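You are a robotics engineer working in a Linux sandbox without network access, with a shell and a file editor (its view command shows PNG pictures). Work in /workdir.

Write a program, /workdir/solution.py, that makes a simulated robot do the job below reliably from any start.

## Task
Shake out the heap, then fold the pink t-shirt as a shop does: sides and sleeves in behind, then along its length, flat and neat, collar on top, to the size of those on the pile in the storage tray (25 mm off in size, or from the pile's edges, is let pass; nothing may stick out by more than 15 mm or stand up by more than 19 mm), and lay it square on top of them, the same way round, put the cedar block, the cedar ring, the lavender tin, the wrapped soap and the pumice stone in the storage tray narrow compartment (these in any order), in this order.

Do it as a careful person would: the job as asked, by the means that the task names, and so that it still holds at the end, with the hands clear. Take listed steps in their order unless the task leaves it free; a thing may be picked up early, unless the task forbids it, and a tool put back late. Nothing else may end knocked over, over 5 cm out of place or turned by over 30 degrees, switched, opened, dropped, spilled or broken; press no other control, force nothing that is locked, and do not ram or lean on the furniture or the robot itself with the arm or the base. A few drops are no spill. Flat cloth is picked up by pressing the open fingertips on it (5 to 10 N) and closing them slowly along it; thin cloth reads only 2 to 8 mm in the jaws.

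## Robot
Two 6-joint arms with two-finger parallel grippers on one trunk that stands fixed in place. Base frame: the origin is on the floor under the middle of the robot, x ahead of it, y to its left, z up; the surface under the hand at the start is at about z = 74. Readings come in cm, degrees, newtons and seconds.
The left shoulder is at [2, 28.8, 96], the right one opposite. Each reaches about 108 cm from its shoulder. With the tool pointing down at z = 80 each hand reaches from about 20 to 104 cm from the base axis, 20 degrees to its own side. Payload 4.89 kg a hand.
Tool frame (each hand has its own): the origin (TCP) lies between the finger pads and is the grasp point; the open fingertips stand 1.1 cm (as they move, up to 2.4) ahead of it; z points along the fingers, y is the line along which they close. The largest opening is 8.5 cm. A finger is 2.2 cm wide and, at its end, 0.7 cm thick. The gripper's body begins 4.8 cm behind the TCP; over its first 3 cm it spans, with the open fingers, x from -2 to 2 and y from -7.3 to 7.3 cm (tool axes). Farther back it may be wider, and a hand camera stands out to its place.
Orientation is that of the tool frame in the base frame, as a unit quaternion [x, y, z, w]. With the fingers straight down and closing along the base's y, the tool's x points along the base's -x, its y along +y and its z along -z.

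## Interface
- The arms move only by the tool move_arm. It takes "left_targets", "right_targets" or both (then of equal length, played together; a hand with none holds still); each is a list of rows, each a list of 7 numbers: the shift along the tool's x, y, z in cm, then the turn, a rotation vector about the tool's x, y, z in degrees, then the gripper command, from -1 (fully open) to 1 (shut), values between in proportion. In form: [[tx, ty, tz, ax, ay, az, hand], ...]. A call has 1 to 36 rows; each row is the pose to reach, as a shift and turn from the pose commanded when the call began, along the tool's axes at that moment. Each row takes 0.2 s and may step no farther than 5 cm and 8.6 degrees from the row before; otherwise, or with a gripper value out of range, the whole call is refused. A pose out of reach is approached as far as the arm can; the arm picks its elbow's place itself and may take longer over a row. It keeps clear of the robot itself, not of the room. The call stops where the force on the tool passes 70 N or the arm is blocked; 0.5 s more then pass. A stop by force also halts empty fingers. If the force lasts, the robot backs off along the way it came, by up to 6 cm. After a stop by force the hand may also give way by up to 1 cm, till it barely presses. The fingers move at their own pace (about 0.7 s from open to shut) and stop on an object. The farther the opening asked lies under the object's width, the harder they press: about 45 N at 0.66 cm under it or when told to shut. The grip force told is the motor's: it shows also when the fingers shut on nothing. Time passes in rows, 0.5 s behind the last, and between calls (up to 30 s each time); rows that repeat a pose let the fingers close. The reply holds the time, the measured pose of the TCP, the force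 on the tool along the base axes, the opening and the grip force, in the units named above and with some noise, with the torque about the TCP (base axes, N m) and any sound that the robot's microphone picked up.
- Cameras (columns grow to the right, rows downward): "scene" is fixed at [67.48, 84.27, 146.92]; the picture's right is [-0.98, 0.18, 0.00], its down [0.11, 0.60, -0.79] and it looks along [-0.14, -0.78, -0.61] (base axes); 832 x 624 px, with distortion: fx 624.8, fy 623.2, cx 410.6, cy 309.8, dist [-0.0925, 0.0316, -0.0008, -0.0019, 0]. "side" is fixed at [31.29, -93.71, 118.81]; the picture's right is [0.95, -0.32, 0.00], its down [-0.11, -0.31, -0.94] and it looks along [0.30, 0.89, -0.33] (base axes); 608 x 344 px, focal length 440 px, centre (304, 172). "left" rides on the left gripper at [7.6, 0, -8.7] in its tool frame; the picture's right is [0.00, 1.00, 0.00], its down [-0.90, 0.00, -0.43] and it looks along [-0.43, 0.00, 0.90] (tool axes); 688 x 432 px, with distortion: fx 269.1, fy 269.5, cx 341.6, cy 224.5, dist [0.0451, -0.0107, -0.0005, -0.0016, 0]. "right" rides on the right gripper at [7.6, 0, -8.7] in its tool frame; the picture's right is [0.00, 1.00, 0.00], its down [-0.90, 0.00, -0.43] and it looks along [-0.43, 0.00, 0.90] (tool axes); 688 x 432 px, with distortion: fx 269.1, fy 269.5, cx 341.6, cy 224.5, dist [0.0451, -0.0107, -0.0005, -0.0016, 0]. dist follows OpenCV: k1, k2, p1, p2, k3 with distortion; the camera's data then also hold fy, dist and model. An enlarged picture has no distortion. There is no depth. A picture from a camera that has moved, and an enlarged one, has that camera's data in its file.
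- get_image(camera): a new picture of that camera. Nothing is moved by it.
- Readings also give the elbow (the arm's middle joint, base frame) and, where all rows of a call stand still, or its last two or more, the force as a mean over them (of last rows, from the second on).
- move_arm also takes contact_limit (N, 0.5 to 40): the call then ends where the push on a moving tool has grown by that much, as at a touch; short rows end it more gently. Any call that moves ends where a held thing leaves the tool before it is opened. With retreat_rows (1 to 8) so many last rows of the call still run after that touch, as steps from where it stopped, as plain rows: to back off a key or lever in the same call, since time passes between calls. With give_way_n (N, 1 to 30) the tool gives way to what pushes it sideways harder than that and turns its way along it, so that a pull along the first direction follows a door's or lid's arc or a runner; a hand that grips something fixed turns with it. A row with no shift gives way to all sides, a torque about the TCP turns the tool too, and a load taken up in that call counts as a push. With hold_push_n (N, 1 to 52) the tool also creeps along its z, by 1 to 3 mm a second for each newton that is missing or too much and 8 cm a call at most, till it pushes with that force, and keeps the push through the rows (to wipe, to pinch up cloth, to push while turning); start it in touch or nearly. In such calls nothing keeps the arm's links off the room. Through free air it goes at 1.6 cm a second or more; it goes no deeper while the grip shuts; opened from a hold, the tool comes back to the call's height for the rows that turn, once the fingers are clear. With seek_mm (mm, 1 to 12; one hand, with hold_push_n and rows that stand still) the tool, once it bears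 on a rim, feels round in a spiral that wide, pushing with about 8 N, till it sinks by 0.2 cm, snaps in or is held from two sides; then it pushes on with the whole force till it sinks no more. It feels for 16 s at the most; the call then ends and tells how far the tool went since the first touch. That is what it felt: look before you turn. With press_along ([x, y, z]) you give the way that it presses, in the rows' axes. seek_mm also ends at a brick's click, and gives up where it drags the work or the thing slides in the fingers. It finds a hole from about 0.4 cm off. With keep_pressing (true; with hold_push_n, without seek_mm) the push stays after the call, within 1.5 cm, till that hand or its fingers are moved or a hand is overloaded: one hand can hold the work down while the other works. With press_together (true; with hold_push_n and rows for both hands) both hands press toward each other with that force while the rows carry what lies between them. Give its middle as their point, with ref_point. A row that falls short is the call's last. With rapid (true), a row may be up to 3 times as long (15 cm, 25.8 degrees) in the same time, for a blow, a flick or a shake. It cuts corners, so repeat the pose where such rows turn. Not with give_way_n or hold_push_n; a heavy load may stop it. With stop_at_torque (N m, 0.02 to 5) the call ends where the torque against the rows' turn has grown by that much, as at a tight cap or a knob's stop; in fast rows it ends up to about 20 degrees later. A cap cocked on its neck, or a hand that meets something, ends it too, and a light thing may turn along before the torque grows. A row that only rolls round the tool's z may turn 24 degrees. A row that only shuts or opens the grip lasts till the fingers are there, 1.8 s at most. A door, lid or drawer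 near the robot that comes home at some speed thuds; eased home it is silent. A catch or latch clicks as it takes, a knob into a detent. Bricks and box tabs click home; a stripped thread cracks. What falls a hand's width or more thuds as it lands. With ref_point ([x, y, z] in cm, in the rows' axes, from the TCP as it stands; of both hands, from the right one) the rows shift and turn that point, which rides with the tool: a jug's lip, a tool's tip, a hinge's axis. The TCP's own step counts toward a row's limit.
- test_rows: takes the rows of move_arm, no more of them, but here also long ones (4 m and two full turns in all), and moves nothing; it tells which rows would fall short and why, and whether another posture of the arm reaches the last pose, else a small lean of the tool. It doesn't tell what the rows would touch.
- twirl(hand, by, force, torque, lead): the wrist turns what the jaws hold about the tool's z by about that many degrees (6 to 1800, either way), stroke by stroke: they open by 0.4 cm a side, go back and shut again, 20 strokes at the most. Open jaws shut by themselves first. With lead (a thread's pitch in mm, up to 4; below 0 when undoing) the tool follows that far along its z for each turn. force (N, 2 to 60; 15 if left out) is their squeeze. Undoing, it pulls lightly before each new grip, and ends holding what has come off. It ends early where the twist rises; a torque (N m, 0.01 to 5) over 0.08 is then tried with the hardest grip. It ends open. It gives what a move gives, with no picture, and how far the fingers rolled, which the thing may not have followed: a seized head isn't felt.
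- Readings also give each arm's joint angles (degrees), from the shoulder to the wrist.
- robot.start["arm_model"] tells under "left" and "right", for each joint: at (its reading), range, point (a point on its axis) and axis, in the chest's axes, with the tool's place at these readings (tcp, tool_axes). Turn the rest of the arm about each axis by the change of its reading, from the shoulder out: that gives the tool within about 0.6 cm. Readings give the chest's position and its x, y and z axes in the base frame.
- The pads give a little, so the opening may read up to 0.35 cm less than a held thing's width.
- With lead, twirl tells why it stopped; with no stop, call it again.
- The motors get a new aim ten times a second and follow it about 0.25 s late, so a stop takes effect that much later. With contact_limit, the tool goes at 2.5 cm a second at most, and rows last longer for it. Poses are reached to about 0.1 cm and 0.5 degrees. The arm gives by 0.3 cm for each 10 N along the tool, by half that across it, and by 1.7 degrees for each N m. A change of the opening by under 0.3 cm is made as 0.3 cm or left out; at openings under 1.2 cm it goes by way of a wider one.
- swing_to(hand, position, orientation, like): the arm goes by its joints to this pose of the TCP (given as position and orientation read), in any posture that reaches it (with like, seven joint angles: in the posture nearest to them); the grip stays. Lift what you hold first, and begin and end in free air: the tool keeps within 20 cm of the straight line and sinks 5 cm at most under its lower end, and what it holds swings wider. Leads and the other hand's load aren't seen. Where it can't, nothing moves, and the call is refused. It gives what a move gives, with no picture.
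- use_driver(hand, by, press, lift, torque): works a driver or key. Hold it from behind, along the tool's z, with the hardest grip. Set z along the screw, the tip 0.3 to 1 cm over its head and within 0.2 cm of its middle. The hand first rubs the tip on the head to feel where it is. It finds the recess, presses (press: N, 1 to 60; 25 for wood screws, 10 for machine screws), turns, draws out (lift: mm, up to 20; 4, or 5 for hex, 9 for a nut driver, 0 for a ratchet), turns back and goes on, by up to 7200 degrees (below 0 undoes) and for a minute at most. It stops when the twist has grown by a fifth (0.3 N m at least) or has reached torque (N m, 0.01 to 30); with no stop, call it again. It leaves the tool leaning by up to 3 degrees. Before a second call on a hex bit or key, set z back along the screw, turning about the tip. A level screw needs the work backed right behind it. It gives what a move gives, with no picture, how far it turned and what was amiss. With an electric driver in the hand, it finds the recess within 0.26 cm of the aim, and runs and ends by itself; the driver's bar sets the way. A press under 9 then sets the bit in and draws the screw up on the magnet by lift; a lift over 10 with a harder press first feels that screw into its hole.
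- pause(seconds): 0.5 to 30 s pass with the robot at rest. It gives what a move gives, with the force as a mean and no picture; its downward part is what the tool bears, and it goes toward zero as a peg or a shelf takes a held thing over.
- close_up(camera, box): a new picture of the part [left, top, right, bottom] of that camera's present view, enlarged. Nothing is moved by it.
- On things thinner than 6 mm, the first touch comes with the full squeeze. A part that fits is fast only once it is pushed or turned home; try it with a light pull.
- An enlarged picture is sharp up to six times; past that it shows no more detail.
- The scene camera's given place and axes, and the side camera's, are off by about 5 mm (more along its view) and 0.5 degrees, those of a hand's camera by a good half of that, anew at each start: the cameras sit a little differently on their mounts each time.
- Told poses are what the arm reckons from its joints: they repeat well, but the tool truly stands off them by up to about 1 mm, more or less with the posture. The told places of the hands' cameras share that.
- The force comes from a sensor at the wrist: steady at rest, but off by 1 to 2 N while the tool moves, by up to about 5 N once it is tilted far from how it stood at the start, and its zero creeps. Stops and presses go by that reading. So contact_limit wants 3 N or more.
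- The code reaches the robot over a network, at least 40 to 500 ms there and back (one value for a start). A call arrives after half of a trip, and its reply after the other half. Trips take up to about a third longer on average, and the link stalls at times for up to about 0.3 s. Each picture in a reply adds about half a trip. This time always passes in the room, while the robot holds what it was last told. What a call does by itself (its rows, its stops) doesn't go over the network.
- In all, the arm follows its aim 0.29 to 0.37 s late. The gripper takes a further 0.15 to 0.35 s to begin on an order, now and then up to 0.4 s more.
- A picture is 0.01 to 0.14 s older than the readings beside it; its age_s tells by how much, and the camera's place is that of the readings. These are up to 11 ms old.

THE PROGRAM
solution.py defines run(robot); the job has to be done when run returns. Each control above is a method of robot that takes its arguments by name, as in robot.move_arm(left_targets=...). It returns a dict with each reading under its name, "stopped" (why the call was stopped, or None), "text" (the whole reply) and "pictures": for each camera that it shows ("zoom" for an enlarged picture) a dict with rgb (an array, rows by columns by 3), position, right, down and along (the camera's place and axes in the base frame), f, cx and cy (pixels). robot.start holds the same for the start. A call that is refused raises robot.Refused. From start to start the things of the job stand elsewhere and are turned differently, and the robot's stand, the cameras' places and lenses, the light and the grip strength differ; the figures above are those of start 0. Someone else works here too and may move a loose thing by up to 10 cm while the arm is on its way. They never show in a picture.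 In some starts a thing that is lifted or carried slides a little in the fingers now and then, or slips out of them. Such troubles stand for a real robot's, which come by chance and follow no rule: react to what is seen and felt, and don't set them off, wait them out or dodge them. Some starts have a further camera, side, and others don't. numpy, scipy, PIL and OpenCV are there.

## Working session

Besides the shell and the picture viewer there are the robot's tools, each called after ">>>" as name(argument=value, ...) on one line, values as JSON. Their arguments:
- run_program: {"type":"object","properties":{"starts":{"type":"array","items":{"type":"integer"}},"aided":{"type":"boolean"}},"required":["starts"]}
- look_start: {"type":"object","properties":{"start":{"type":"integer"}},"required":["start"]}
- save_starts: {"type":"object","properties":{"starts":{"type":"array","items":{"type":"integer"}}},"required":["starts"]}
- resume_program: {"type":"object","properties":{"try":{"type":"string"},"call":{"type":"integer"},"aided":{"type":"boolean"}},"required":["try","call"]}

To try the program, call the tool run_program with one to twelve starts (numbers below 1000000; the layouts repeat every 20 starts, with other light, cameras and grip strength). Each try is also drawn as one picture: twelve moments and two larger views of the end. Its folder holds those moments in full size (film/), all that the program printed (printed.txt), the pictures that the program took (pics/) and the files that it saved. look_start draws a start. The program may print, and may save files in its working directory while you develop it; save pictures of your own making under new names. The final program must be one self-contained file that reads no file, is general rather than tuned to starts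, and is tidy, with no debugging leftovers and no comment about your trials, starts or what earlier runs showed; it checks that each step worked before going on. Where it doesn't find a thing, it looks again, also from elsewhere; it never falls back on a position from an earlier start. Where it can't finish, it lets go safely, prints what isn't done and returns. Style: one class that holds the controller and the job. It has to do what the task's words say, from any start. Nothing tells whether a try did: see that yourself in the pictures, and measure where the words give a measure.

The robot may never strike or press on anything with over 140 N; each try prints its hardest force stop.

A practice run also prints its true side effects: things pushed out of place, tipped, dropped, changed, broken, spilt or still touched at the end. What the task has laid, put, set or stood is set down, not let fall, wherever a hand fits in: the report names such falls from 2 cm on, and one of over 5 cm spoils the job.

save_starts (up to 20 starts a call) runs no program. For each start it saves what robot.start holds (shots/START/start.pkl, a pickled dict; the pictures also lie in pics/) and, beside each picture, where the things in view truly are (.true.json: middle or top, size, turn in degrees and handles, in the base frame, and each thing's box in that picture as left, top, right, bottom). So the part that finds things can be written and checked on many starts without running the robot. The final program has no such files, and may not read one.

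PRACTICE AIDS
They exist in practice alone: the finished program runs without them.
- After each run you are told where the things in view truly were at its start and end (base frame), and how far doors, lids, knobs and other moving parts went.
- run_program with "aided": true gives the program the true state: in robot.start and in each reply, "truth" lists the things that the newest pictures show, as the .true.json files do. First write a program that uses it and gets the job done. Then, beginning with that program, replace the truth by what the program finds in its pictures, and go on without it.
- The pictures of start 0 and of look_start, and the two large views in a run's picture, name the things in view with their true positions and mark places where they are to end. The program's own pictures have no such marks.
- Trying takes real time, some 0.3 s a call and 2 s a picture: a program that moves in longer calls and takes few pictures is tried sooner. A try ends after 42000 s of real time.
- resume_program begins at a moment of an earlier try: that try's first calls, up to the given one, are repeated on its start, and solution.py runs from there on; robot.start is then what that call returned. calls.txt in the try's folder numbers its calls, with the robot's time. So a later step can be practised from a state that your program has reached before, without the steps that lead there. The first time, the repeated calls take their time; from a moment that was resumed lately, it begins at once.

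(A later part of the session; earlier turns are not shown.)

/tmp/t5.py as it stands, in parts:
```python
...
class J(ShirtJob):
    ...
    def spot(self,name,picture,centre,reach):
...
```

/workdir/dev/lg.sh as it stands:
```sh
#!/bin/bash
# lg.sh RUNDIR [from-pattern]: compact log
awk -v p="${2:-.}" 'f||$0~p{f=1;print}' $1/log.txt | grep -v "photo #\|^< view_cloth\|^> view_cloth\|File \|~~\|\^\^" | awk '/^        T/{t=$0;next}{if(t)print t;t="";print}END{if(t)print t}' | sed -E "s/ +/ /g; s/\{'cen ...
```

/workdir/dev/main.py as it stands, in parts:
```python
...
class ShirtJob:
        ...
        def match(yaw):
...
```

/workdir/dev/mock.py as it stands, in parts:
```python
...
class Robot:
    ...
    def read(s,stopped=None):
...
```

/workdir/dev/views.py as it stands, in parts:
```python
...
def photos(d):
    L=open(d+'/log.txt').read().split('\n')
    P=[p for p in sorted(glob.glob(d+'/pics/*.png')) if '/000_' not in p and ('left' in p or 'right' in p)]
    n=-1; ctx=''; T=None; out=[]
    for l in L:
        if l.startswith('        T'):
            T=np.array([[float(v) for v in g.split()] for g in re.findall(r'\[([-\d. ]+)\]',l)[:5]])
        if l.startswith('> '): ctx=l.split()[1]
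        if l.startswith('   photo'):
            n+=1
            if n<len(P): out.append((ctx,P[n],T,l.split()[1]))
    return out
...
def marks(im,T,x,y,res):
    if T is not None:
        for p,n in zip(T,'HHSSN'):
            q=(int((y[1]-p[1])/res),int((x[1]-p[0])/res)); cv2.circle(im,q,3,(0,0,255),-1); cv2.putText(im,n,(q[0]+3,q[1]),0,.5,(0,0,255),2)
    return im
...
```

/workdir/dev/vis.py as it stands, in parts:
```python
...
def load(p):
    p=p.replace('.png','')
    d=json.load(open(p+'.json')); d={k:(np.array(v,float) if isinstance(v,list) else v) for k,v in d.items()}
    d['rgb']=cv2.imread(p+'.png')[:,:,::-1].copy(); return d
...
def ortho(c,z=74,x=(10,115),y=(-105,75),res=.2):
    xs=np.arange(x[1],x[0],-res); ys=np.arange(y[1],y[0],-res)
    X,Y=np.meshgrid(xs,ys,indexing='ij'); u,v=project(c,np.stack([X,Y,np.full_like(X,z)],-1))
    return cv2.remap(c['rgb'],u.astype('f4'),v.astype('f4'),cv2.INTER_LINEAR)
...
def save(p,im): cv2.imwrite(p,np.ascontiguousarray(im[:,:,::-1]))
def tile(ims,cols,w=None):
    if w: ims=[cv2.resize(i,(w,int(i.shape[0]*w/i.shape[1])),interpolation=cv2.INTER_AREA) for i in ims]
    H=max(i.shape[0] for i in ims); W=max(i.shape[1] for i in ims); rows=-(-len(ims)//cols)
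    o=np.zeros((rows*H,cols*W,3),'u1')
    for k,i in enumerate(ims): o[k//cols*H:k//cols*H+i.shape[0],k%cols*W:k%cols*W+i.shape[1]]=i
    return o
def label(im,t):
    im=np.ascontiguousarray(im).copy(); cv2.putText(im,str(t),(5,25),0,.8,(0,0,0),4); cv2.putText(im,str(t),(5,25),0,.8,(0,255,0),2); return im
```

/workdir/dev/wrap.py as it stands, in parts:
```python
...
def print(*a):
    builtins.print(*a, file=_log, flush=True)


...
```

View /workdir/dev/v0.png

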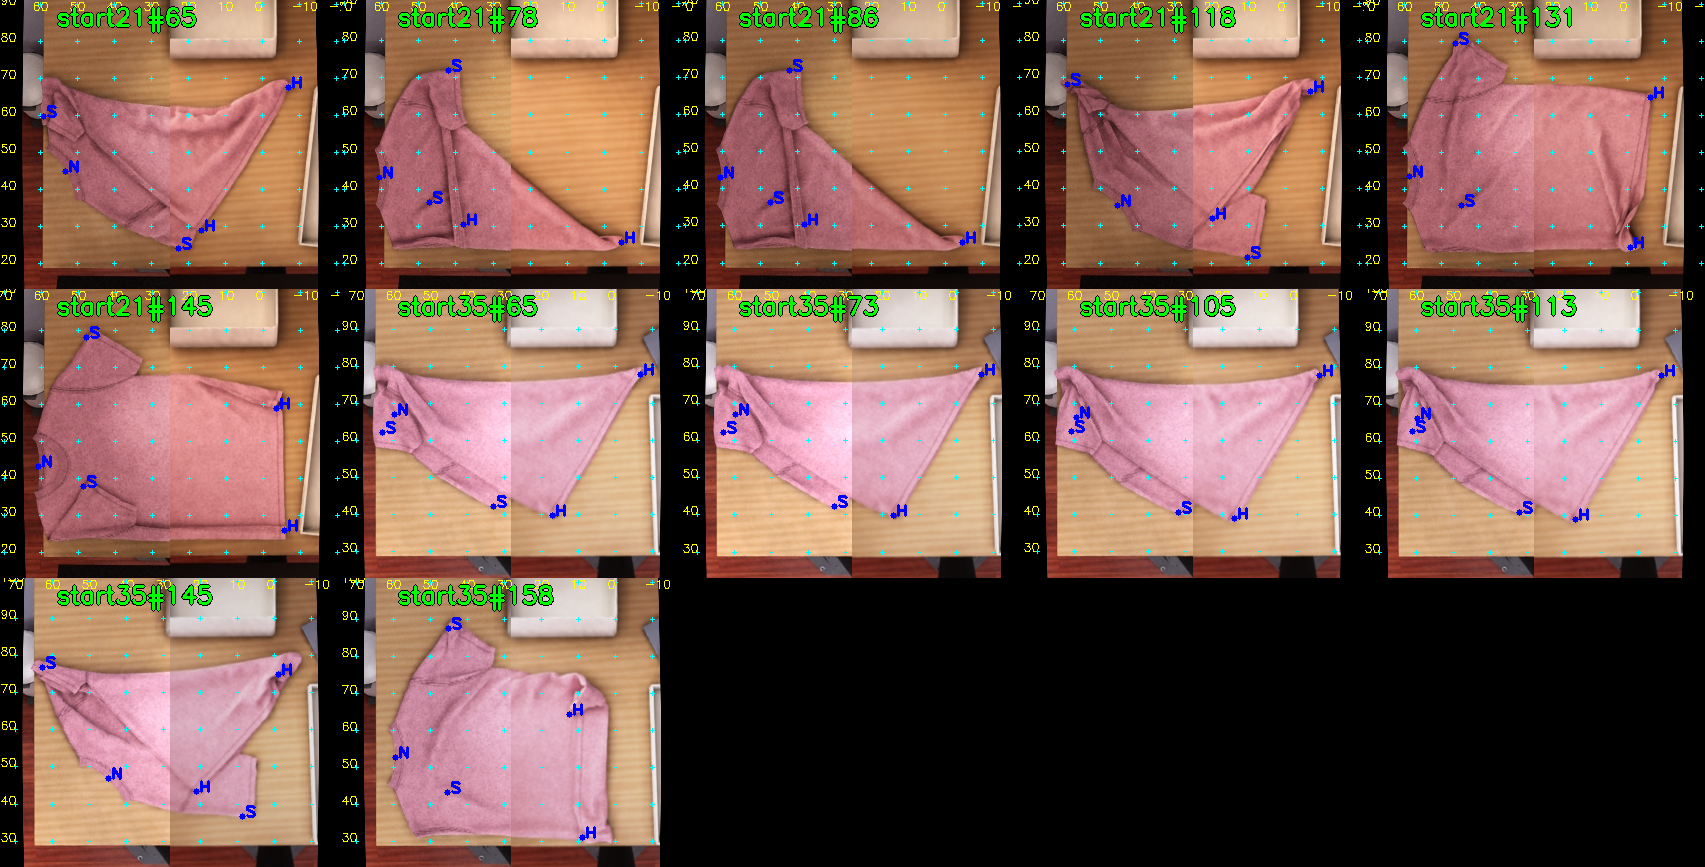

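View /workdir/dev/v1.png

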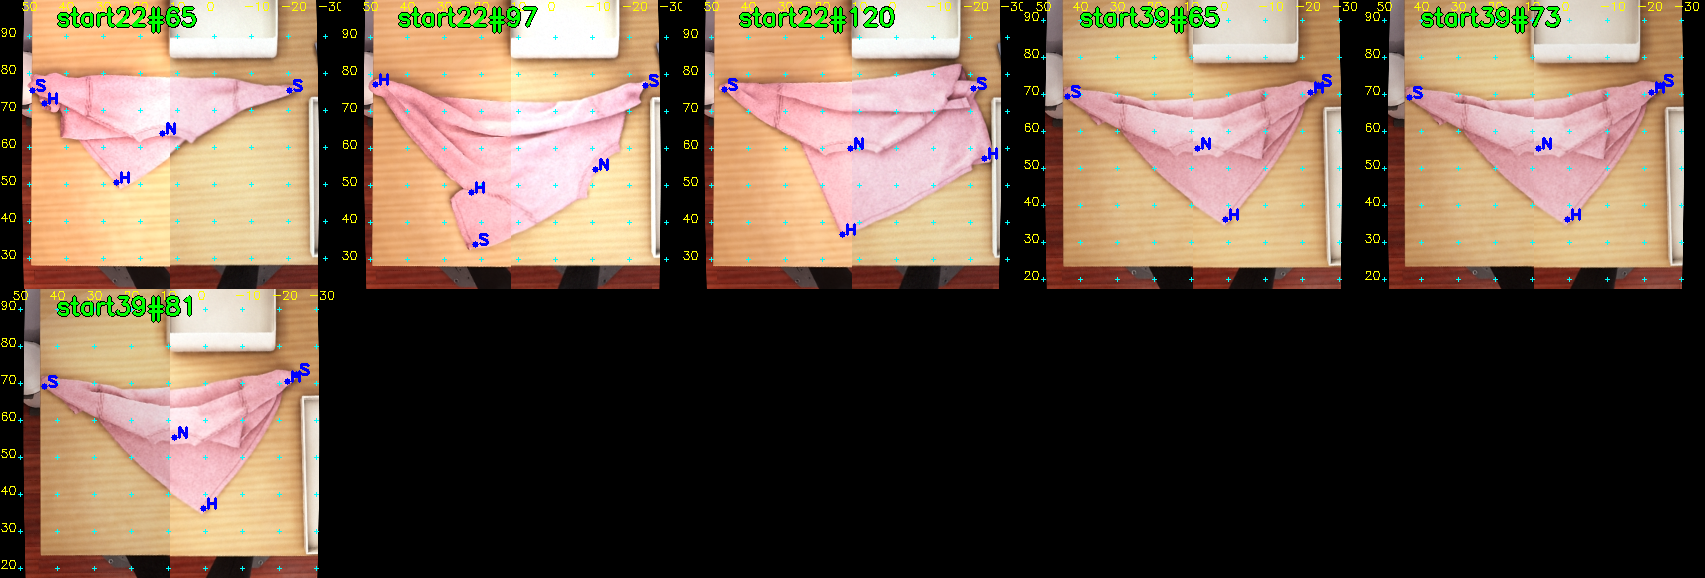

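View /workdir/dev/v2.png

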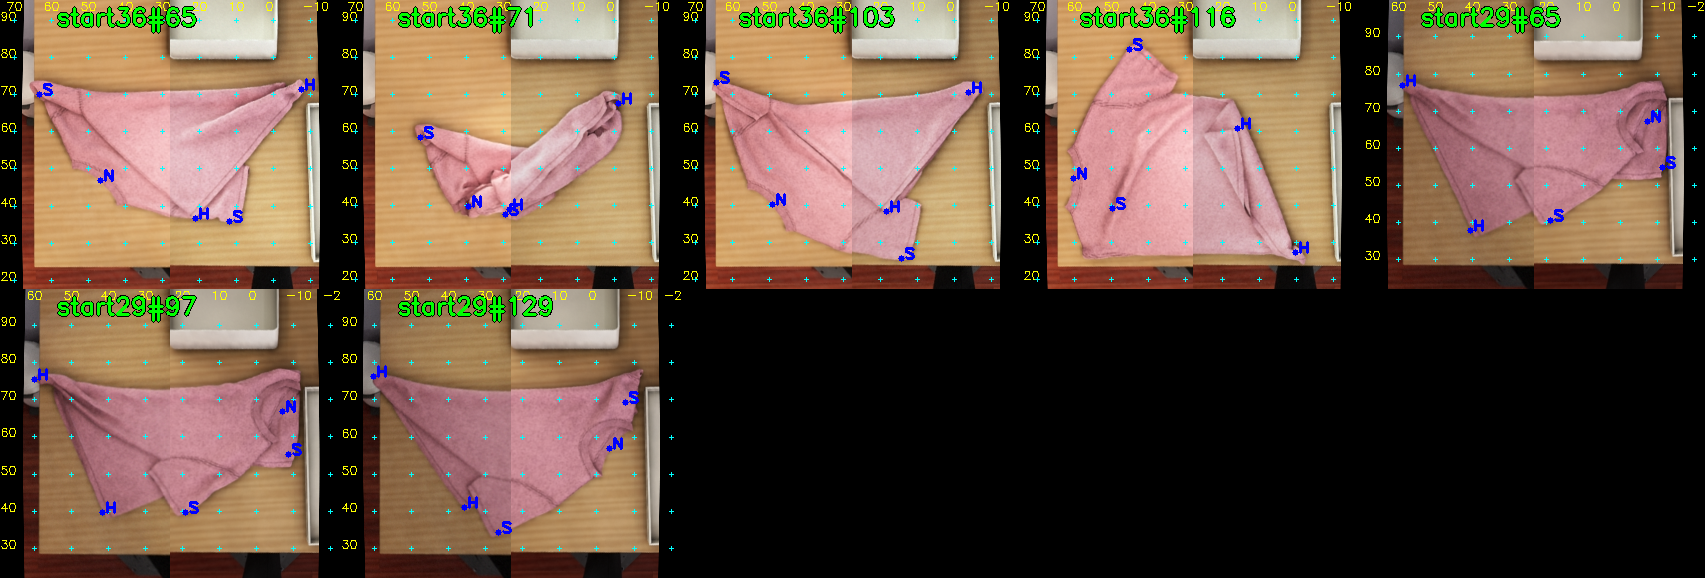

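```bash
cd /workdir; dev/lg.sh runs/014_start36 "> lay_flat" | grep -v fit_part | head -90 | cut -c1-215; ls runs/014_start36/pics | grep png | tr '\n' ' '
```

```text
> lay_flat ([71.5 -5.7] [39.5 26.6]) 
> hang ([71.5 -5.7] [39.5 26.6] 78.5 68) 
> pinch ({left:[39.5 26.6 74.0 -45.2 0.0 0.0] right:[71.5 -5.7 74.0 134.8 0.0 0.0]} 6.0 0.280) 
 3539s c146.3 #68 n11 | l [39.5 26.4 74.0 -45.0 -0.1 -0.2] F[0.3 -0.1 0.0] w6.0 g0 | r [71.5 -5.7 74.0 134.6 -0.1 -0.1] F[-0.4 0.3 -0.4] w5.95 g0 
 T ([36.7 21.0 75.5] [71.7 -7.6 75.9] [35.9 11.8 74.2] [70.2 63.3 74.2] [46.8 46.7 74.2]) top_z: 77.7, lies_open: 0.5}
folding the shirt: a move was refused (the controller broke the call off; the robot may have moved)
> let_go () 
 4170s c159.8 #69 n6 | l [39.5 26.6 99.1 -45.1 0.5 -0.2] F[0.5 -0.3 -1.0] w0.45 g6 | r [71.5 -5.6 99.0 134.7 0.1 -0.0] F[-0.1 0.9 -1.0] w0.51 g8 
 T ([38.9 23.7 96.4] [72.3 -6.7 101.3] [38.4 24.9 85.6] [58.5 52.3 74.4] [38.3 37.2 82.6]) top_z: 103.4, lies_open: 0.28}
 4212s c161.8 #70 n5 | l [53.5 47.2 116.8 -89.7 -0.2 -0.0] F[0.4 -0.7 -0.1] w8.51 g0 | r [53.5 8.4 116.8 89.9 -0.1 0.1] F[-0.3 0.2 -1.1] w8.51 g0 
 T ([38.9 28.4 76.3] [67.7 -1.1 77.7] [37.7 29.5 74.2] [58.5 52.3 74.4] [39.9 39.4 74.5]) top_z: 81.2, lies_open: 0.29}
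> match_flat (<(352, 382)> <(352, 382, 2)>) 
 area 970.75
> match_diagonal (<(352, 382)> <(352, 382, 2)>) 
 area 970.75
> grab_tip (<(352, 382)> <(352, 382, 2)> <(15532,)>) 
 4235s c165.2 #74 n5 | l [48.2 72.8 116.0 -90.2 -0.2 0.0] F[0.6 -0.4 -0.1] w8.51 g0 
> pinch ({right:[68.0 0.8 74.0 133.5 0.0 0.0]} 6.0) 
 4261s c168.2 #75 n10 | r [68.2 0.7 74.1 133.6 0.5 -0.2] F[-0.4 0.9 0.2] w6.0 g0 
 T ([38.9 28.4 76.3] [69.2 -0.6 77.6] [37.7 29.5 74.2] [58.5 52.3 74.4] [39.9 39.4 74.5]) top_z: 81.2, lies_open: 0.29}
 4382s c173.1 #76 n14 {hold_push_n:9} | r [68.1 1.0 74.1 133.6 -0.1 0.4] e0.5 F[-0.6 1.7 9.4] w0.45 g30 
 T ([38.9 28.4 76.4] [68.8 0.4 78.0] [37.7 29.5 74.2] [58.5 52.3 74.4] [39.9 39.4 74.5]) top_z: 81.2, lies_open: 0.28}
< grab_tip right 
> take_lowest (right) 
 4506s c177.8 #77 n19 | l [48.0 72.8 116.0 -90.2 -0.1 0.1] F[-0.1 0.3 0.0] w8.51 g0 | r [47.8 22.3 153.5 89.9 39.8 42.1] e0.7 F[-1.2 5.3 -2.6] w0.4 g30 
 T ([42.0 21.0 115.1] [45.8 19.1 155.0] [49.1 15.3 106.6] [45.4 25.0 82.2] [51.9 18.7 91.8]) top_z: 155.7, lies_open: 0.08}
 4643s c182.5 #79 n17 | l [47.5 20.4 110.9 -90.1 -0.0 -0.2] F[0.0 -0.2 0.2] w8.51 g0 | r [47.5 -23.7 89.8 90.0 0.2 20.5] F[0.4 2.1 0.3] w0.4 g29 
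 T ([40.5 2.7 75.8] [47.6 -26.0 93.2] [48.8 -4.0 74.1] [41.6 28.8 74.1] [51.0 9.8 74.2]) top_z: 93.3, lies_open: 0.25}
> pinch ({left:[42.8 26.3 74.0 -69.2 0.0 0.0]} 6.0) 
 4786s c186.1 #82 n9 | l [42.8 26.3 74.0 -69.1 0.2 0.0] F[0.1 0.1 0.1] w5.95 g0 
 T ([40.5 2.7 75.8] [47.6 -26.0 93.2] [48.8 -4.0 74.1] [41.6 28.8 74.1] [51.0 9.8 74.2]) top_z: 93.3, lies_open: 0.25}
 5083s c195.4 #84 n14 {hold_push_n:9} | l [42.8 26.3 74.1 -69.3 -0.1 0.1] e0.5 F[-6.2 1.0 28.4] w0.51 g5 
 T ([40.5 2.7 75.8] [47.6 -26.0 93.2] [48.8 -4.0 74.1] [41.9 28.8 76.2] [51.0 9.8 74.2]) top_z: 93.3, lies_open: 0.24}
< take_lowest left 
> take_lowest (left) 
 5217s c200.5 #86 n19 | l [47.3 24.0 153.7 -89.9 30.0 -3.4] F[-0.2 -0.3 -1.4] w0.51 g5 | r [48.1 -17.1 115.9 90.0 -0.2 -0.2] F[-0.3 0.6 -0.5] w8.51 g0 
 T ([53.6 23.0 101.4] [42.8 18.6 77.8] [46.4 24.0 89.0] [46.3 26.7 155.4] [55.6 20.2 121.8]) top_z: 156.0, lies_open: 0.09}
 5327s c205.1 #88 n16 | l [47.4 69.8 90.0 -90.0 -0.2 -20.2] F[0.1 -0.4 -0.2] w0.48 g5 | r [47.2 25.2 110.8 90.0 0.8 0.5] F[-0.1 0.6 -0.4] w8.51 g0 
 T ([49.0 44.1 74.1] [44.6 17.4 74.2] [46.1 27.4 74.1] [47.4 72.9 91.1] [53.5 55.4 74.2]) top_z: 92.2, lies_open: 0.29}
> pinch ({right:[44.2 16.6 74.0 66.6 0.0 0.0]} 6.0) 
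 5450s c208.6 #91 n9 | r [44.3 16.7 74.0 66.7 -0.1 0.2] F[-0.1 0.5 0.6] w6.0 g0 
 T ([49.0 44.1 74.1] [44.6 17.4 74.1] [46.1 27.4 74.1] [47.4 72.9 91.1] [53.5 55.4 74.2]) top_z: 92.2, lies_open: 0.29}
 5676s c215.0 #93 n14 {hold_push_n:9} | r [44.3 16.7 74.4 66.4 0.2 0.1] F[-0.2 0.9 8.4] w0.45 g30 
 T ([49.0 44.1 74.1] [44.5 17.5 74.1] [46.8 27.3 74.1] [47.4 72.9 91.1] [53.5 55.4 74.2]) top_z: 92.2, lies_open: 0.28}
< take_lowest right 
> lay_diagonal () 
 5782s c218.7 #95 n11 | l [34.5 57.7 126.0 -89.7 -0.2 -0.0] F[0.3 -0.6 -1.1] w0.48 g5 | r [34.5 -2.3 125.6 89.9 -0.0 -0.2] F[-0.1 0.9 -1.4] w0.35 g30 
 T ([32.1 16.3 90.4] [34.4 -1.4 125.1] [38.4 14.4 78.2] [34.6 60.3 128.1] [35.1 47.8 93.6]) top_z: 128.5, lies_open: 0.19}
> stretch (16) 
 5883s c223.6 #97 n16 {contact_limit:3.5} stopped in row 16 (right hand): the force on the tool changed by as mu | l [34.6 65.6 126.0 -89.7 -0.1 -0.1] F[-0.3 -3.5 -0.6] w0.48 g5 | r [34.5 -10.2 125.5 89.9 -0.1 -0.1]
 T ([33.1 18.7 97.9] [34.4 -9.2 125.0] [37.6 14.8 83.1] [34.6 68.2 128.1] [35.8 49.1 96.0]) top_z: 128.5, lies_open: 0.14}
< stretch 74.7 
 6079s c230.7 #99 n29 | l [71.5 62.1 75.5 -90.2 -0.2 0.1] F[-0.5 -0.6 -0.3] w0.48 g5 | r [71.4 -4.4 75.5 89.9 -0.2 -0.2] F[-0.8 1.0 1.2] w0.35 g30 
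 T ([38.4 18.4 75.5] [71.2 -3.5 75.1] [25.8 14.5 75.2] [71.5 64.7 77.6] [40.4 49.2 74.2]) top_z: 78.0, lies_open: 0.58}
> release ({left:1 right:-1}) 
 6149s c234.3 #101 n7 | l [71.4 62.0 92.0 -90.2 -0.2 0.2] F[0.0 -0.2 -0.3] w4.0 g0 | r [71.4 -4.4 92.0 89.9 -0.1 -0.2] F[-0.2 0.1 -0.6] w3.97 g0 
 T ([38.4 18.4 75.5] [70.5 -3.8 75.5] [25.8 14.5 75.2] [73.2 64.4 75.9] [40.2 49.2 74.2]) top_z: 78.3, lies_open: 0.58}
 6154s c236.6 #102 n6 | l [53.5 47.2 116.8 -90.2 0.2 -0.2] F[0.2 -0.2 -0.2] w8.51 g0 | r [53.5 8.1 116.9 90.3 0.2 0.3] F[-0.3 0.6 -0.4] w8.51 g0 
> match_flat (<(352, 382)> <(352, 382, 2)>) 
 area 2037.125
> match_diagonal (<(352, 382)> <(352, 382, 2)>) 
< match_diagonal ([70.6 -4.5] [29.8 29.9] [26.0 11.9]) 
 area 2037.125
> lay_flat ([70.5 -4.4] [30.0 29.8]) 
> hang ([70.5 -4.4] [30.0 29.8] 78.5 68) 
> pinch ({left:[30.0 29.8 74.0 -40.2 -4.6 3.9] right:[70.5 -4.4 74.0 139.8 0.0 0.0]} 6.0 0.280) 
 6191s c241.1 #106 n11 | l [29.9 30.0 73.9 -40.1 -4.7 4.2] F[0.2 -0.3 0.2] w6.0 g0 | r [70.4 -4.4 73.9 139.8 -0.3 0.2] F[-0.2 1.0 0.3] w6.0 g0 
 T ([38.4 18.4 75.4] [70.4 -4.2 75.8] [25.8 14.5 75.2] [73.2 64.4 75.9] [40.2 49.2 74.2]) top_z: 77.3, lies_open: 0.59}
 6475s c250.2 #107 n14 {hold_push_n:9} | l [30.0 29.9 74.2 -40.2 -4.5 3.7] F[-0.2 0.1 3.2] w0.45 g7 | r [70.4 -4.4 74.0 139.5 0.0 -0.0] e0.6 F[1.1 0.4 4.9] w0.8 g18 
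 T ([38.6 18.7 76.2] [70.4 -4.5 76.1] [26.0 16.8 75.2] [69.7 64.9 75.8] [37.9 47.0 74.2]) top_z: 78.6, lies_open: 0.56}
 6630s c254.9 #108 n16 | l [78.6 54.2 141.8 -90.2 32.4 12.0] F[-0.4 -0.9 -0.7] w0.45 g6 | r [78.3 1.5 141.5 90.4 46.1 18.2] e0.6 F[-0.6 5.5 -2.5] w0.72 g15 
 T ([83.7 19.3 117.6] [76.7 0.9 142.8] [76.3 49.8 128.4] [76.4 42.5 88.4] [78.7 58.0 123.0]) top_z: 144.7, lies_open: 0.12}
> stretch (6) 
 6704s c257.3 #110 n6 {contact_limit:3.5} stopped in row 6 (right hand): the force on the tool changed by as muc | l [78.5 56.3 141.8 -90.3 32.4 11.8] e0.9 F[-0.8 -3.0 -0.6] w0.45 g7 | r [78.3 -0.5 141.5 90.4 46.0 1
 T ([84.7 19.2 118.9] [76.8 -1.0 142.7] [77.1 49.5 129.8] [80.8 42.3 89.0] [78.9 59.2 123.0]) top_z: 144.7, lies_open: 0.12}
< stretch 55.8 
 6947s c264.2 #112 n27 | l [28.6 55.6 75.6 -89.9 -3.4 -6.5] F[0.5 -0.7 -0.2] w0.45 g6 | r [28.6 0.1 75.6 89.6 0.2 0.5] F[-0.1 1.4 -0.1] w0.72 g14 
 T ([60.7 15.9 76.4] [28.4 0.2 77.7] [39.2 49.7 74.1] [82.2 45.1 74.8] [47.1 60.1 74.2]) top_z: 79.6, lies_open: 0.66}
> release ({left:1 right:-1}) 
 7052s c267.6 #114 n7 | l [28.8 56.2 92.0 -90.0 -3.0 -5.4] F[0.0 0.0 -0.5] w4.03 g0 | r [28.6 0.2 92.0 89.6 -0.0 -0.2] F[-0.3 0.8 -0.6] w4.0 g0 
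 T ([60.7 15.9 76.3] [27.2 0.5 76.8] [39.3 49.7 74.1] [82.2 45.1 74.8] [47.2 60.2 74.2]) top_z: 78.8, lies_open: 0.67}
 7062s c269.9 #115 n6 | l [53.5 47.2 116.8 -89.8 -0.0 0.2] F[-0.2 0.2 -0.2] w8.51 g0 | r [53.5 8.5 116.8 90.0 0.0 -0.2] F[0.0 0.7 -0.8] w8.51 g0 
> match_flat (<(352, 382)> <(352, 382, 2)>) 
 area 2387.625
> match_diagonal (<(352, 382)> <(352, 382, 2)>) 
 area 2387.625
> grab_tip (<(352, 382)> <(352, 382, 2)> <(38202,)>) 
 7081s c273.3 #119 n5 | l [48.0 72.8 115.9 -89.8 0.0 0.0] F[0.3 -0.4 -0.1] w8.51 g0 
> pinch ({right:[26.8 0.3 74.0 50.7 0.0 0.0]} 6.0) 
 7132s c276.4 #120 n11 | r [26.7 0.2 74.1 51.0 -0.3 -0.1] F[-0.5 0.3 -0.3] w6.0 g0 
000_left.png 000_right.png 000_scene.png 000_side.png 002_left.png 003_right.png 006_left.png 007_right.png 009_right.png 012_left.png 014_left.png 025_left.png 028_left.png 029_right.png 030_scene.png 032_right.png 034_right.png 038_scene.png 040_scene.png 041_left.png 043_scene.png 046_scene.png 048_scene.png 050_scene.png 051_right.png 053_scene.png 056_scene.png 058_scene.png 060_scene.png 061_left.png 063_scene.png 066_scene.png 068_scene.png 070_scene.png 073_scene.png 076_left.png 077_right.png 078_scene.png 084_left.png 085_right.png 086_scene.png 092_scene.png 094_scene.png 095_left.png 097_scene.png 099_scene.png 101_scene.png 103_scene.png 104_right.png 106_scene.png 108_scene.png 110_scene.png 112_scene.png 114_scene.png 117_left.png 118_right.png 119_scene.png 124_scene.png 126_scene.png 128_scene.png 131_left.png 132_right.png 133_scene.png 
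```

```bash
cd /workdir; python3 - <<'E'
import sys; sys.path.insert(0,'/workdir/dev')
from vis import *
d='runs/014_start36/pics/'
import cv2
ims=[cv2.imread(d+f'{n}_scene.png')[60:560,130:700,::-1] for n in ('110','112','119','124','126','128')]
save('dev/o.png',tile(ims,3))
E
```

```text
(no output)
```

View /workdir/dev/o.png

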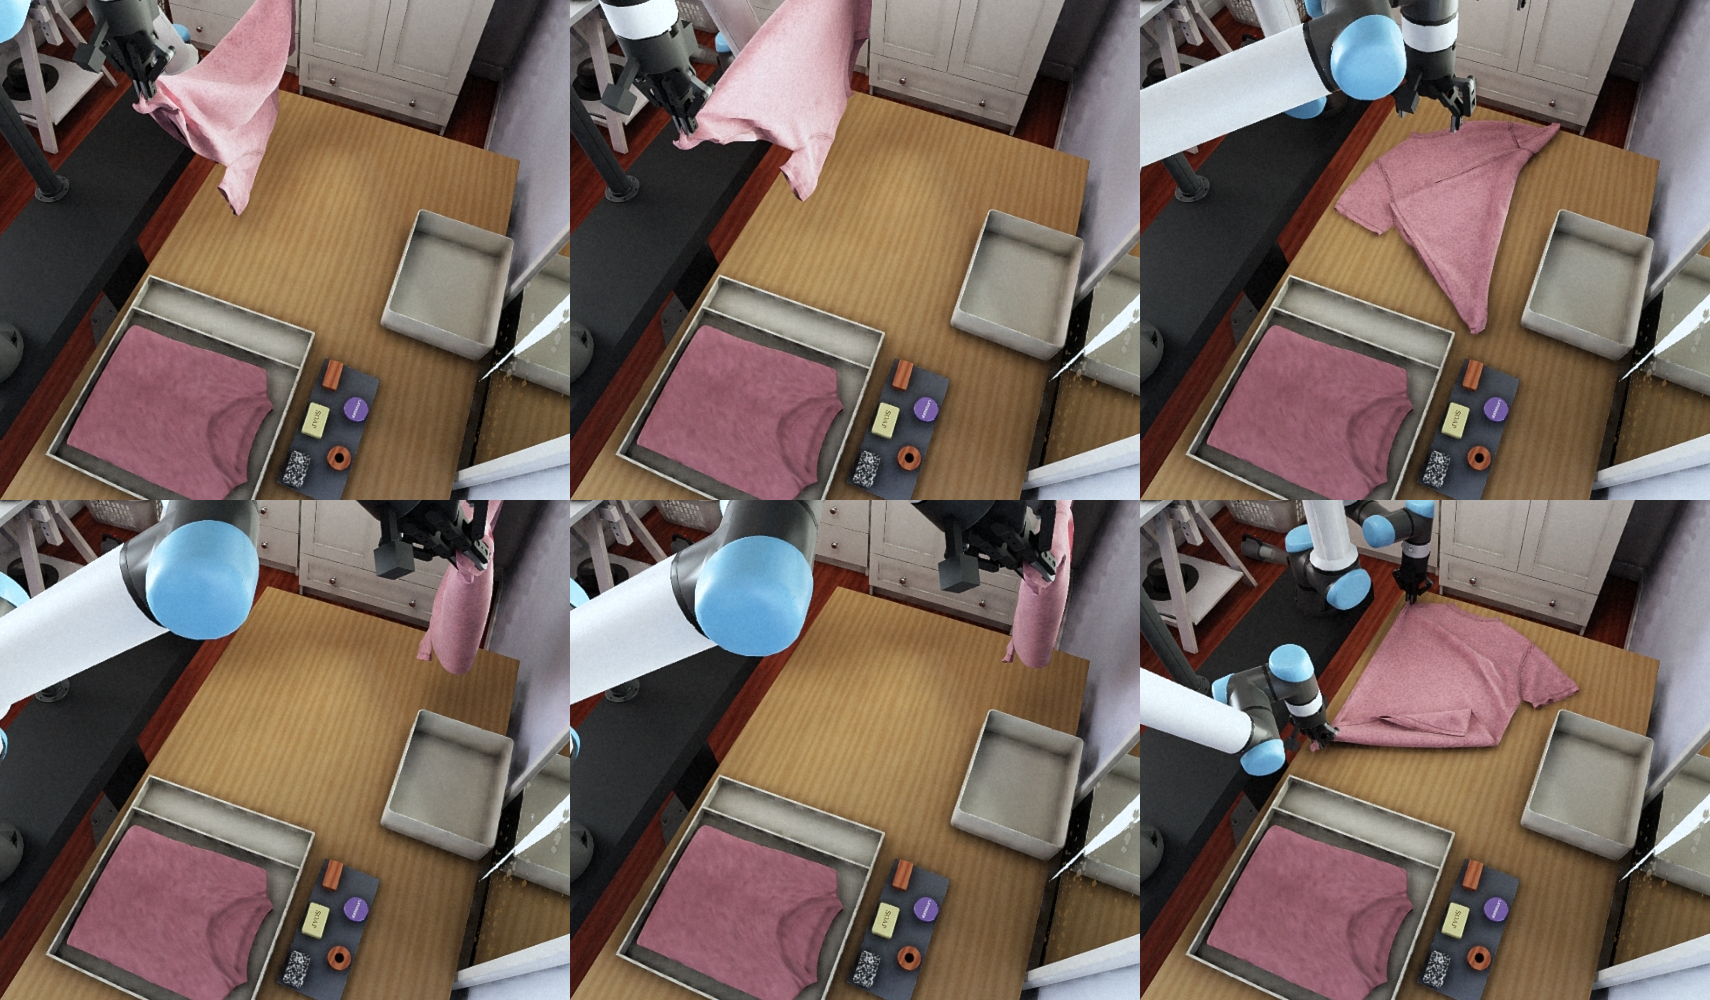

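```bash
cd /workdir; cat > dev/tl.py <<'E'
import sys,re; sys.path.insert(0,'/workdir/dev')
from views import *
def T_of(l): return np.array([[float(v) for v in g.split()] for g in re.findall(r'\[([-\d. ]+)\]',l)[:5]])
ims=[]
for d in sys.argv[1:]:
    L=open(d+'/log.txt').read().split('\n'); P={p[3]:p for p in photos(d)}
    for i,l in enumerate(L):
        if l.startswith('> take_lowest'):
            blk=[]
            for m in L[i+1:]:
                if m.startswith('< take_lowest') or m.startswith('folding') or m.startswith('Trace'): break
                blk.append(m)
            Ts=[T_of(m) for m in blk if m.startswith('        T')]
            pin=[m for m in blk if m.startswith('> pinch')]
            if not pin: continue
            hand=l.split('(')[1].split(')')[0]; spot=np.array(re.findall(r'\[([^\]]+)\]',pin[0])[0].split(),float)
            k=blk.index(pin[0]); ph=[m for m in blk[:k] if 'photo' in m][-1].split()[1]
            mv=[m for m in blk[:k] if re.match(r'\s+\d+s c',m)]
            hold=np.array(re.findall(r'\| '+hand[0]+r' \[([^\]]+)\]',mv[-1])[0].split(),float); top=np.array(re.findall(r'\| '+hand[0]+r' \[([^\]]+)\]',mv[0])[0].split(),float)
            ws=[re.findall(r'w([\d.]+)',m)[-1] for m in blk[k:] if 'hold_push' in m]; ts=[float(re.findall(r' c([\d.]+)',m)[0]) for m in blk if re.match(r'\s+\d+s c',m)]
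            tr=P[ph][2]
            print(d[-7:],ph,hand[0],'depth HHSSN',(top[2]-Ts[0][:,2]).round().astype(int),'trail %.0f'%np.linalg.norm(spot[:2]-hold[:2]),'to spot',np.linalg.norm(tr[:,:2]-spot[:2],axis=1).round().astype(int),'w',ws,'t %.1f'%(ts[-1]-ts[-2]))
            x=(spot[0]-18,spot[0]+18); y=(spot[1]-32,spot[1]+8) if hand=='right' else (spot[1]-8,spot[1]+32)
            im=marks(ortho(load(P[ph][1]),74.5,x,y,.15),tr,x,y,.15); cv2.circle(im,(int((y[1]-spot[1])/.15),int((x[1]-spot[0])/.15)),5,(0,255,0),2)
            ims.append(label(im,d[-2:]+ph))
save('/workdir/dev/o.png',tile(ims,7))
E
python3 dev/tl.py runs/014_start{21,35,22,39,36,29}
```

```text
start21 #34 r depth HHSSN [36 32 36 41 33] trail 26 to spot [15 15 13  8  7] w ['0.72'] t 11.2
start21 #43 l depth HHSSN [52 68 50  6 15] trail 43 to spot [19  3 18 41 38] w ['0.4'] t 7.5
start21 #52 r depth HHSSN [40  1 50 73 65] trail 56 to spot [38 58 34  9 12] w ['0.51'] t 11.1
start21 #96 r depth HHSSN [38  1 49 70 64] trail 50 to spot [35 51 23  2 13] w ['0.65'] t 11.3
start21 #105 l depth HHSSN [49 73 65  0 33] trail 49 to spot [22  3 15 51 33] w ['0.47'] t 5.2
start35 #34 r depth HHSSN [35 33 38 42 36] trail 28 to spot [17 22 11  9  9] w ['0.63'] t 10.6
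start35 #43 l depth HHSSN [52 69 51  5 17] trail 48 to spot [23  2 22 49 43] w ['0.49'] t 8.6
start35 #52 r depth HHSSN [43  1 52 76 67] trail 52 to spot [38 54 21 18  7] w ['0.73'] t 8.8
start35 #83 r depth HHSSN [39  0 51 73 66] trail 52 to spot [35 54 27 16 11] w ['0.66'] t 8.8
start35 #92 l depth HHSSN [56 68 45 14  8] trail 52 to spot [19  3 28 50 50] w ['0.32'] t 5.8
start35 #123 r depth HHSSN [39  2 50 72 65] trail 52 to spot [37 55 29  1 13] w ['0.53'] t 8.8
start35 #132 l depth HHSSN [52 75 66  0 33] trail 54 to spot [27  6 16 55 36] w ['0.59'] t 10.8
start22 #34 r depth HHSSN [32 32 40 41 36] trail 22 to spot [ 3  8 13  2 13] w ['0.76'] t 9.0
start22 #43 l depth HHSSN [ 1 38 61  0 30] trail 37 to spot [35 24  2 38 24] w ['0.44'] t 4.8
start22 #52 r depth HHSSN [73 48  0 64 32] trail 48 to spot [ 3 12 49  2 32] w ['0.84'] t 4.1
start22 #75 r depth HHSSN [73 50  0 65 32] trail 50 to spot [ 3 21 51  6 33] w ['0.76'] t 10.8
start22 #84 l depth HHSSN [ 0 37 71 48 62] trail 52 to spot [54 33  3 31 12] w ['0.53'] t 8.6
start22 #107 l depth HHSSN [52 74 67  0 34] trail 45 to spot [16  5  1 46 25] w ['0.84'] t 10.1
start39 #34 r depth HHSSN [32 30 38 42 33] trail 21 to spot [ 3  7 12  2 17] w ['0.73'] t 10.7
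start39 #43 l depth HHSSN [42 66 62  0 33] trail 40 to spot [19  2  3 40 25] w ['0.68'] t 10.3
start39 #52 r depth HHSSN [39  1  1 63 29] trail 45 to spot [12 46 49  2 28] w ['0.51'] t 10.7
start36 #34 r depth HHSSN [38 34 36 40 30] trail 27 to spot [14 17 14  8 14] w ['0.72'] t 9.3
start36 #43 l depth HHSSN [53 70 53  6 18] trail 46 to spot [20  2 24 45 40] w ['0.61'] t 9.2
start36 #52 r depth HHSSN [40  1 38 68 54] trail 50 to spot [35 53 32  3 23] w ['0.64'] t 11.5
start36 #81 r depth HHSSN [38 -2 47 71 62] trail 50 to spot [24 53 31  3 18] w ['0.51'] t 9.3
start36 #90 l depth HHSSN [52 76 65 -2 32] trail 53 to spot [28  1 11 56 40] w ['0.45'] t 6.4
start29 #34 r depth HHSSN [33 31 38 42 34] trail 20 to spot [ 5  2  8  8 14] w ['0.64'] t 11.2
start29 #43 l depth HHSSN [ 4  2 48 58 58] trail 39 to spot [43 41 19  8  6] w ['0.39'] t 6.5
start29 #52 r depth HHSSN [60 68 42 21  7] trail 51 to spot [14  3 35 43 50] w ['0.39'] t 6.9
start29 #75 l depth HHSSN [39  0 49 72 66] trail 50 to spot [32 53 24  9  6] w ['0.48'] t 8.7
start29 #84 r depth HHSSN [58 68 43 18  6] trail 50 to spot [16  4 31 43 51] w ['0.48'] t 10.9
start29 #107 l depth HHSSN [37  0 49 71 66] trail 54 to spot [39 58 32  8 12] w ['0.48'] t 4.9
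start29 #116 r depth HHSSN [55 73 52  5 17] trail 53 to spot [28  3 31 51 45] w ['0.45'] t 9.1
```

View /workdir/dev/o.png

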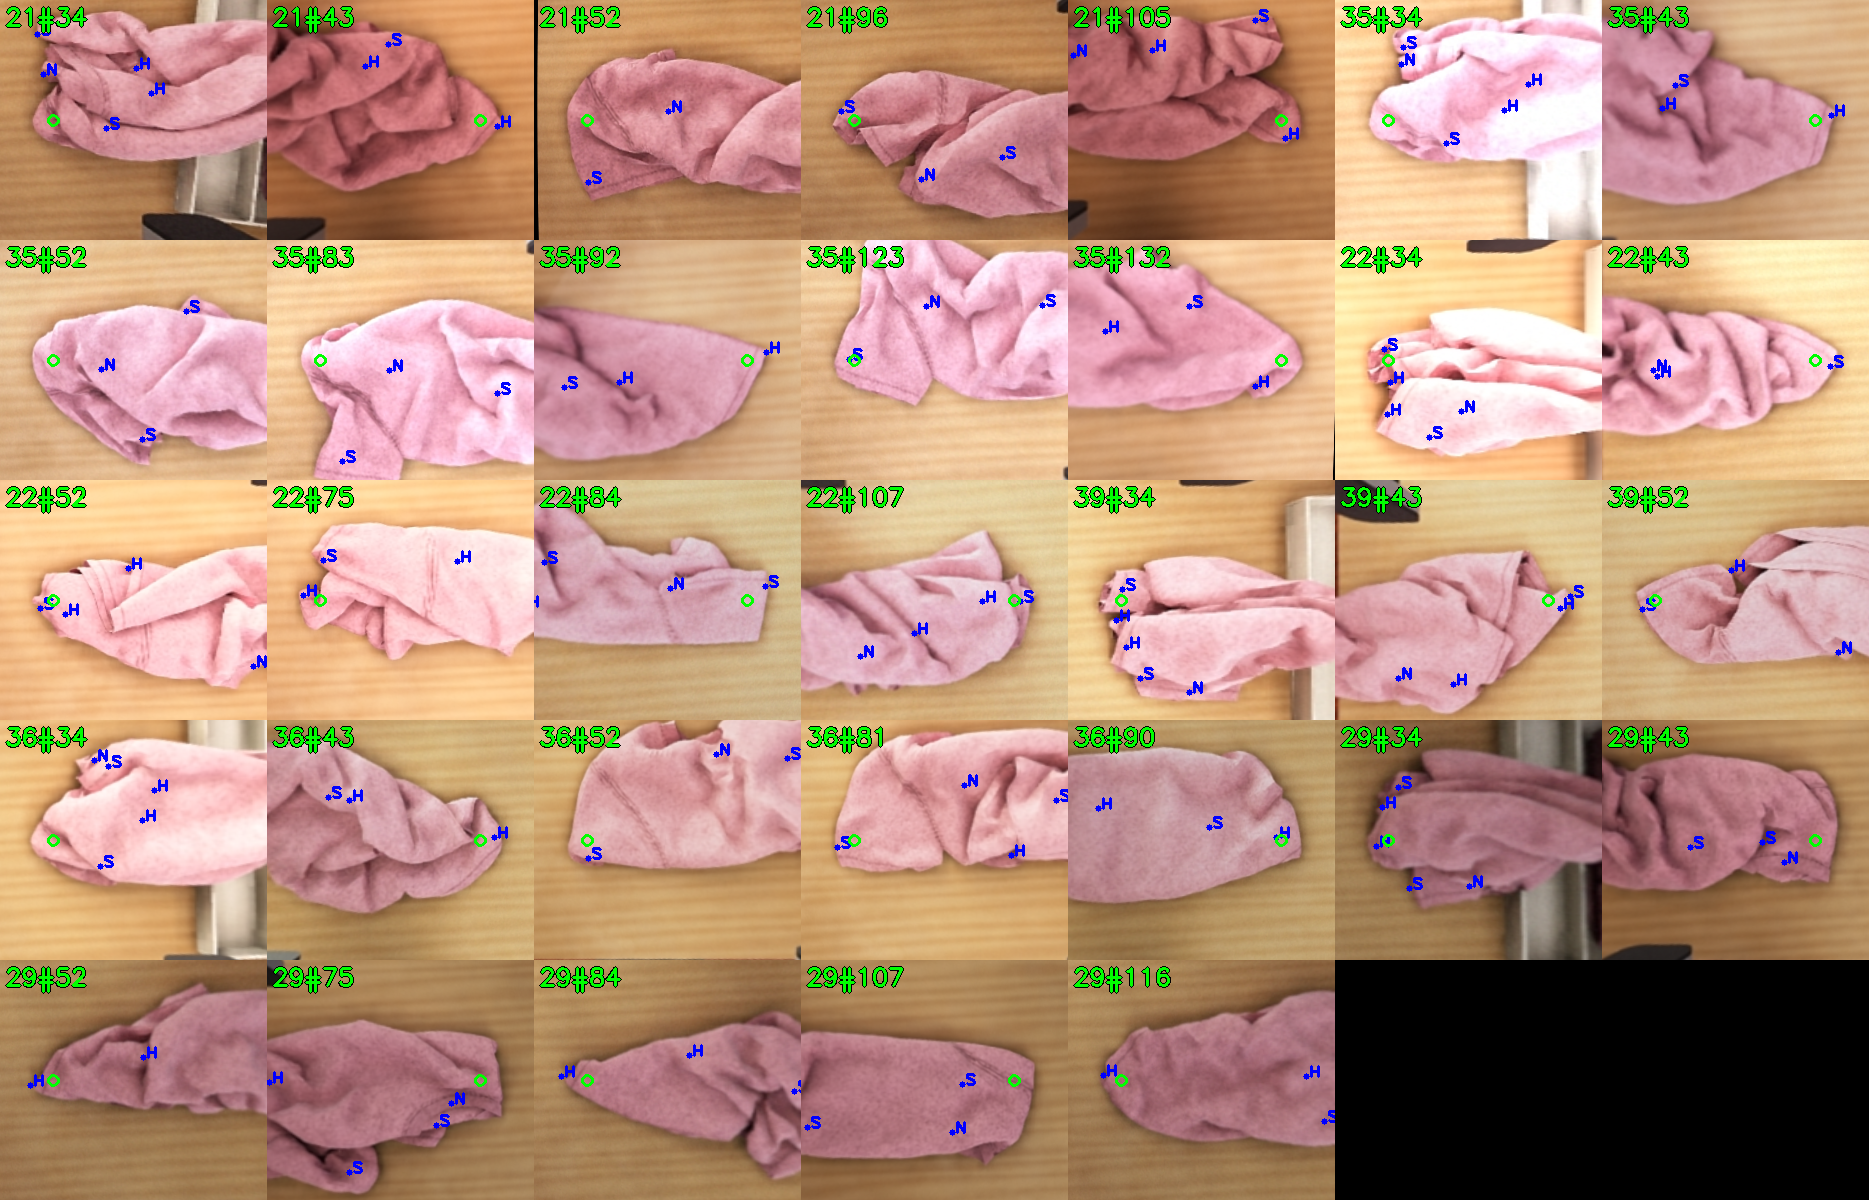

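```bash
cd /workdir; grep -B12 "folding the shirt" runs/014_start39/log.txt | head -40 | cut -c1-330; ls runs/014_start39; grep -n "" runs/014_start39/calls.txt | sed -n '36,44p;76,84p' | cut -c1-260; grep -B6 "folding the shirt" runs/014_start35/log.txt | cut -c1-260
```

```text
< fit_part ([41.4 -32.3 85.7] 2.7) 
   area 1249.25
> match_diagonal (<(350, 369)> <(350, 369, 2)>) 
< fit_part ([87.3 -33.3 111.6] 0.6) 
< fit_part ([82.7 44.5 -103.9] 0.5) 
   area 1249.25
> grab_tip (<(350, 369)> <(350, 369, 2)> <(19988,)>) 
   3694s c132.0 #68 n5   | r [47.9 -35.5 116.1 89.8 -0.3 0.0] e0.1 F[0.0 0.5 0.4] w8.53 g0 
> pinch ({left:[70.0 41.7 74.0 -115.8 0.0 0.0]} 6.0) 
   3702s c134.7 #69 n10   | l [69.9 41.7 73.9 -115.5 -0.1 0.1] e0.2 F[0.1 0.2 0.6] w6.05 g0 
   3760s c137.3 #70 n14 {hold_push_n:9} stopped in row 6 (left hand): the held thing left the tool; the comman | l [69.9 41.8 73.7 -115.5 0.0 0.0] e0.9 F[0.4 -0.4 1.5] w4.48 g0 
        T ([36.3 0.7 74.2] [70.5 -22.1 74.2] [72.4 -24.4 76.1] [69.3 43.5 74.7] [55.3 8.4 79.8]) {'centre': [61.9, 5.4, 75.8], 'top_z': 81.4, 'lies_open': 0.37}
folding the shirt: the arm was stopped (stopped in row 6 (left hand): the held thing left the tool; the commanded pose is now the measured one)
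--
< fit_part ([42.6 -34.2 88.7] 2.7) 
   area 1248.75
> match_diagonal (<(350, 369)> <(350, 369, 2)>) 
< fit_part ([88.6 -32.4 113.1] 0.5) 
< fit_part ([83.0 44.4 -104.3] 0.5) 
   area 1248.75
> grab_tip (<(350, 369)> <(350, 369, 2)> <(19980,)>) 
   3821s c143.5 #76 n5   | r [48.0 -35.6 116.0 90.3 0.2 0.1] e0.1 F[0.0 0.5 0.2] w8.53 g0 
> pinch ({left:[70.0 41.9 74.0 -112.8 0.0 0.0]} 6.0) 
   3831s c146.2 #77 n10   | l [70.0 42.2 74.0 -112.6 -0.2 0.1] e0.3 F[0.0 0.2 0.7] w6.05 g0 
   3904s c149.0 #78 n14 {hold_push_n:9} stopped in row 7 (left hand): the held thing left the tool; the comman | l [70.0 42.1 73.8 -112.7 0.0 0.0] e0.9 F[0.6 0.5 0.5] w3.92 g0 
        T ([36.3 0.7 74.2] [70.5 -22.1 74.2] [72.4 -24.4 76.1] [69.1 43.5 74.7] [55.3 8.4 79.8]) {'centre': [61.9, 5.4, 75.8], 'top_z': 81.4, 'lies_open': 0.37}
folding the shirt: the arm was stopped (stopped in row 7 (left hand): the held thing left the tool; the commanded pose is now the measured one)
--
< fit_part ([50.3 -23.8 101.0] 1.3) 
< fit_part ([95.8 -26.6 140.8] 0.5) 
   area 1248.75
> match_diagonal (<(350, 369)> <(350, 369, 2)>) 
< fit_part ([88.6 -32.4 113.1] 0.5) 
< fit_part ([82.9 44.4 -104.0] 0.5) 
   area 1248.75
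> grab_tip (<(350, 369)> <(350, 369, 2)> <(19980,)>) 
   3961s c155.2 #84 n5   | r [48.0 -35.6 116.0 90.3 -0.2 0.2] e0.1 F[-0.1 0.6 0.8] w8.53 g0 
> pinch ({left:[70.0 41.9 74.0 -113.7 0.0 0.0]} 6.0) 
   3969s c157.9 #85 n10   | l [69.9 42.1 73.9 -113.6 -0.1 0.1] e0.2 F[0.1 0.4 0.6] w5.99 g0 
   4041s c160.9 #86 n14 {hold_push_n:9} stopped in row 7 (left hand): the held thing left the tool; the comman | l [70.0 42.1 73.7 -113.6 0.0 0.0] e0.9 F[0.8 0.0 1.3] w4.0 g0 
calls.txt
film
film.png
log.txt
pics
printed.txt
solution.py
36:36 53.9 s get_image
37:37 64.5 s move_arm
38:38 64.5 s get_image
39:39 69.3 s move_arm
40:40 69.4 s get_image
41:41 74.5 s move_arm
42:42 74.8 s get_image
43:43 75.0 s get_image
44:44 78.5 s move_arm
76:76 143.5 s move_arm
77:77 146.2 s move_arm
78:78 149.0 s move_arm
79:79 151.0 s move_arm
80:80 152.8 s move_arm
81:81 152.9 s get_image
82:82 153.1 s get_image
83:83 153.3 s get_image
84:84 155.2 s move_arm
> grab_tip (<(350, 384)> <(350, 384, 2)> <(30411,)>) 
   3071s c125.9 #68 n5   | l [48.1 73.1 115.9 -90.2 0.2 -0.2] e0.1 F[-0.3 -0.1 0.1] w8.5 g0 
> pinch ({right:[77.8 -4.6 74.0 124.4 0.0 0.0]} 6.0) 
   3086s c128.6 #69 n10   | r [77.8 -4.6 73.9 124.3 0.1 -0.1] e0.1 F[0.5 1.0 -0.9] w6.05 g0 
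   3133s c131.3 #70 n14 {hold_push_n:9} stopped in row 7 (right hand): the held thing left the tool; the comma | r [77.8 -4.6 73.9 124.3 0.1 0.1] e0.8 F[0.9 0.6 0.7] w4.03 g0 
        T ([39.8 17.0 76.3] [78.0 -6.6 75.6] [42.2 33.1 74.2] [62.3 62.9 74.1] [67.1 59.7 74.2]) {'centre': [64.0, 34.9, 74.8], 'top_z': 79.1, 'lies_open': 0.53}
folding the shirt: the arm was stopped (stopped in row 7 (right hand): the held thing left the tool; the commanded pose is now the measured one)
--
> grab_tip (<(350, 384)> <(350, 384, 2)> <(30638,)>) 
   5036s c202.8 #108 n5   | l [48.0 73.1 116.0 -89.8 0.1 0.1] e0.1 F[-0.1 -0.2 0.0] w8.5 g0 
> pinch ({right:[77.0 -3.9 74.0 127.8 0.0 0.0]} 6.0) 
   5045s c205.5 #109 n10   | r [77.0 -3.9 73.9 127.8 0.2 -0.2] e0.1 F[-0.3 0.8 0.4] w6.05 g0 
   5081s c207.8 #110 n14 {hold_push_n:9} stopped in row 6 (right hand): the held thing left the tool; the comma | r [77.0 -3.9 73.7 127.8 0.1 0.1] e0.9 F[-0.6 0.7 -0.8] w4.58 g0 
        T ([38.9 17.0 75.8] [77.6 -6.0 75.2] [40.6 32.1 74.9] [62.5 60.9 74.1] [66.1 59.6 74.3]) {'centre': [63.1, 34.8, 74.7], 'top_z': 78.6, 'lies_open': 0.53}
folding the shirt: the arm was stopped (stopped in row 6 (right hand): the held thing left the tool; the commanded pose is now the measured one)
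```

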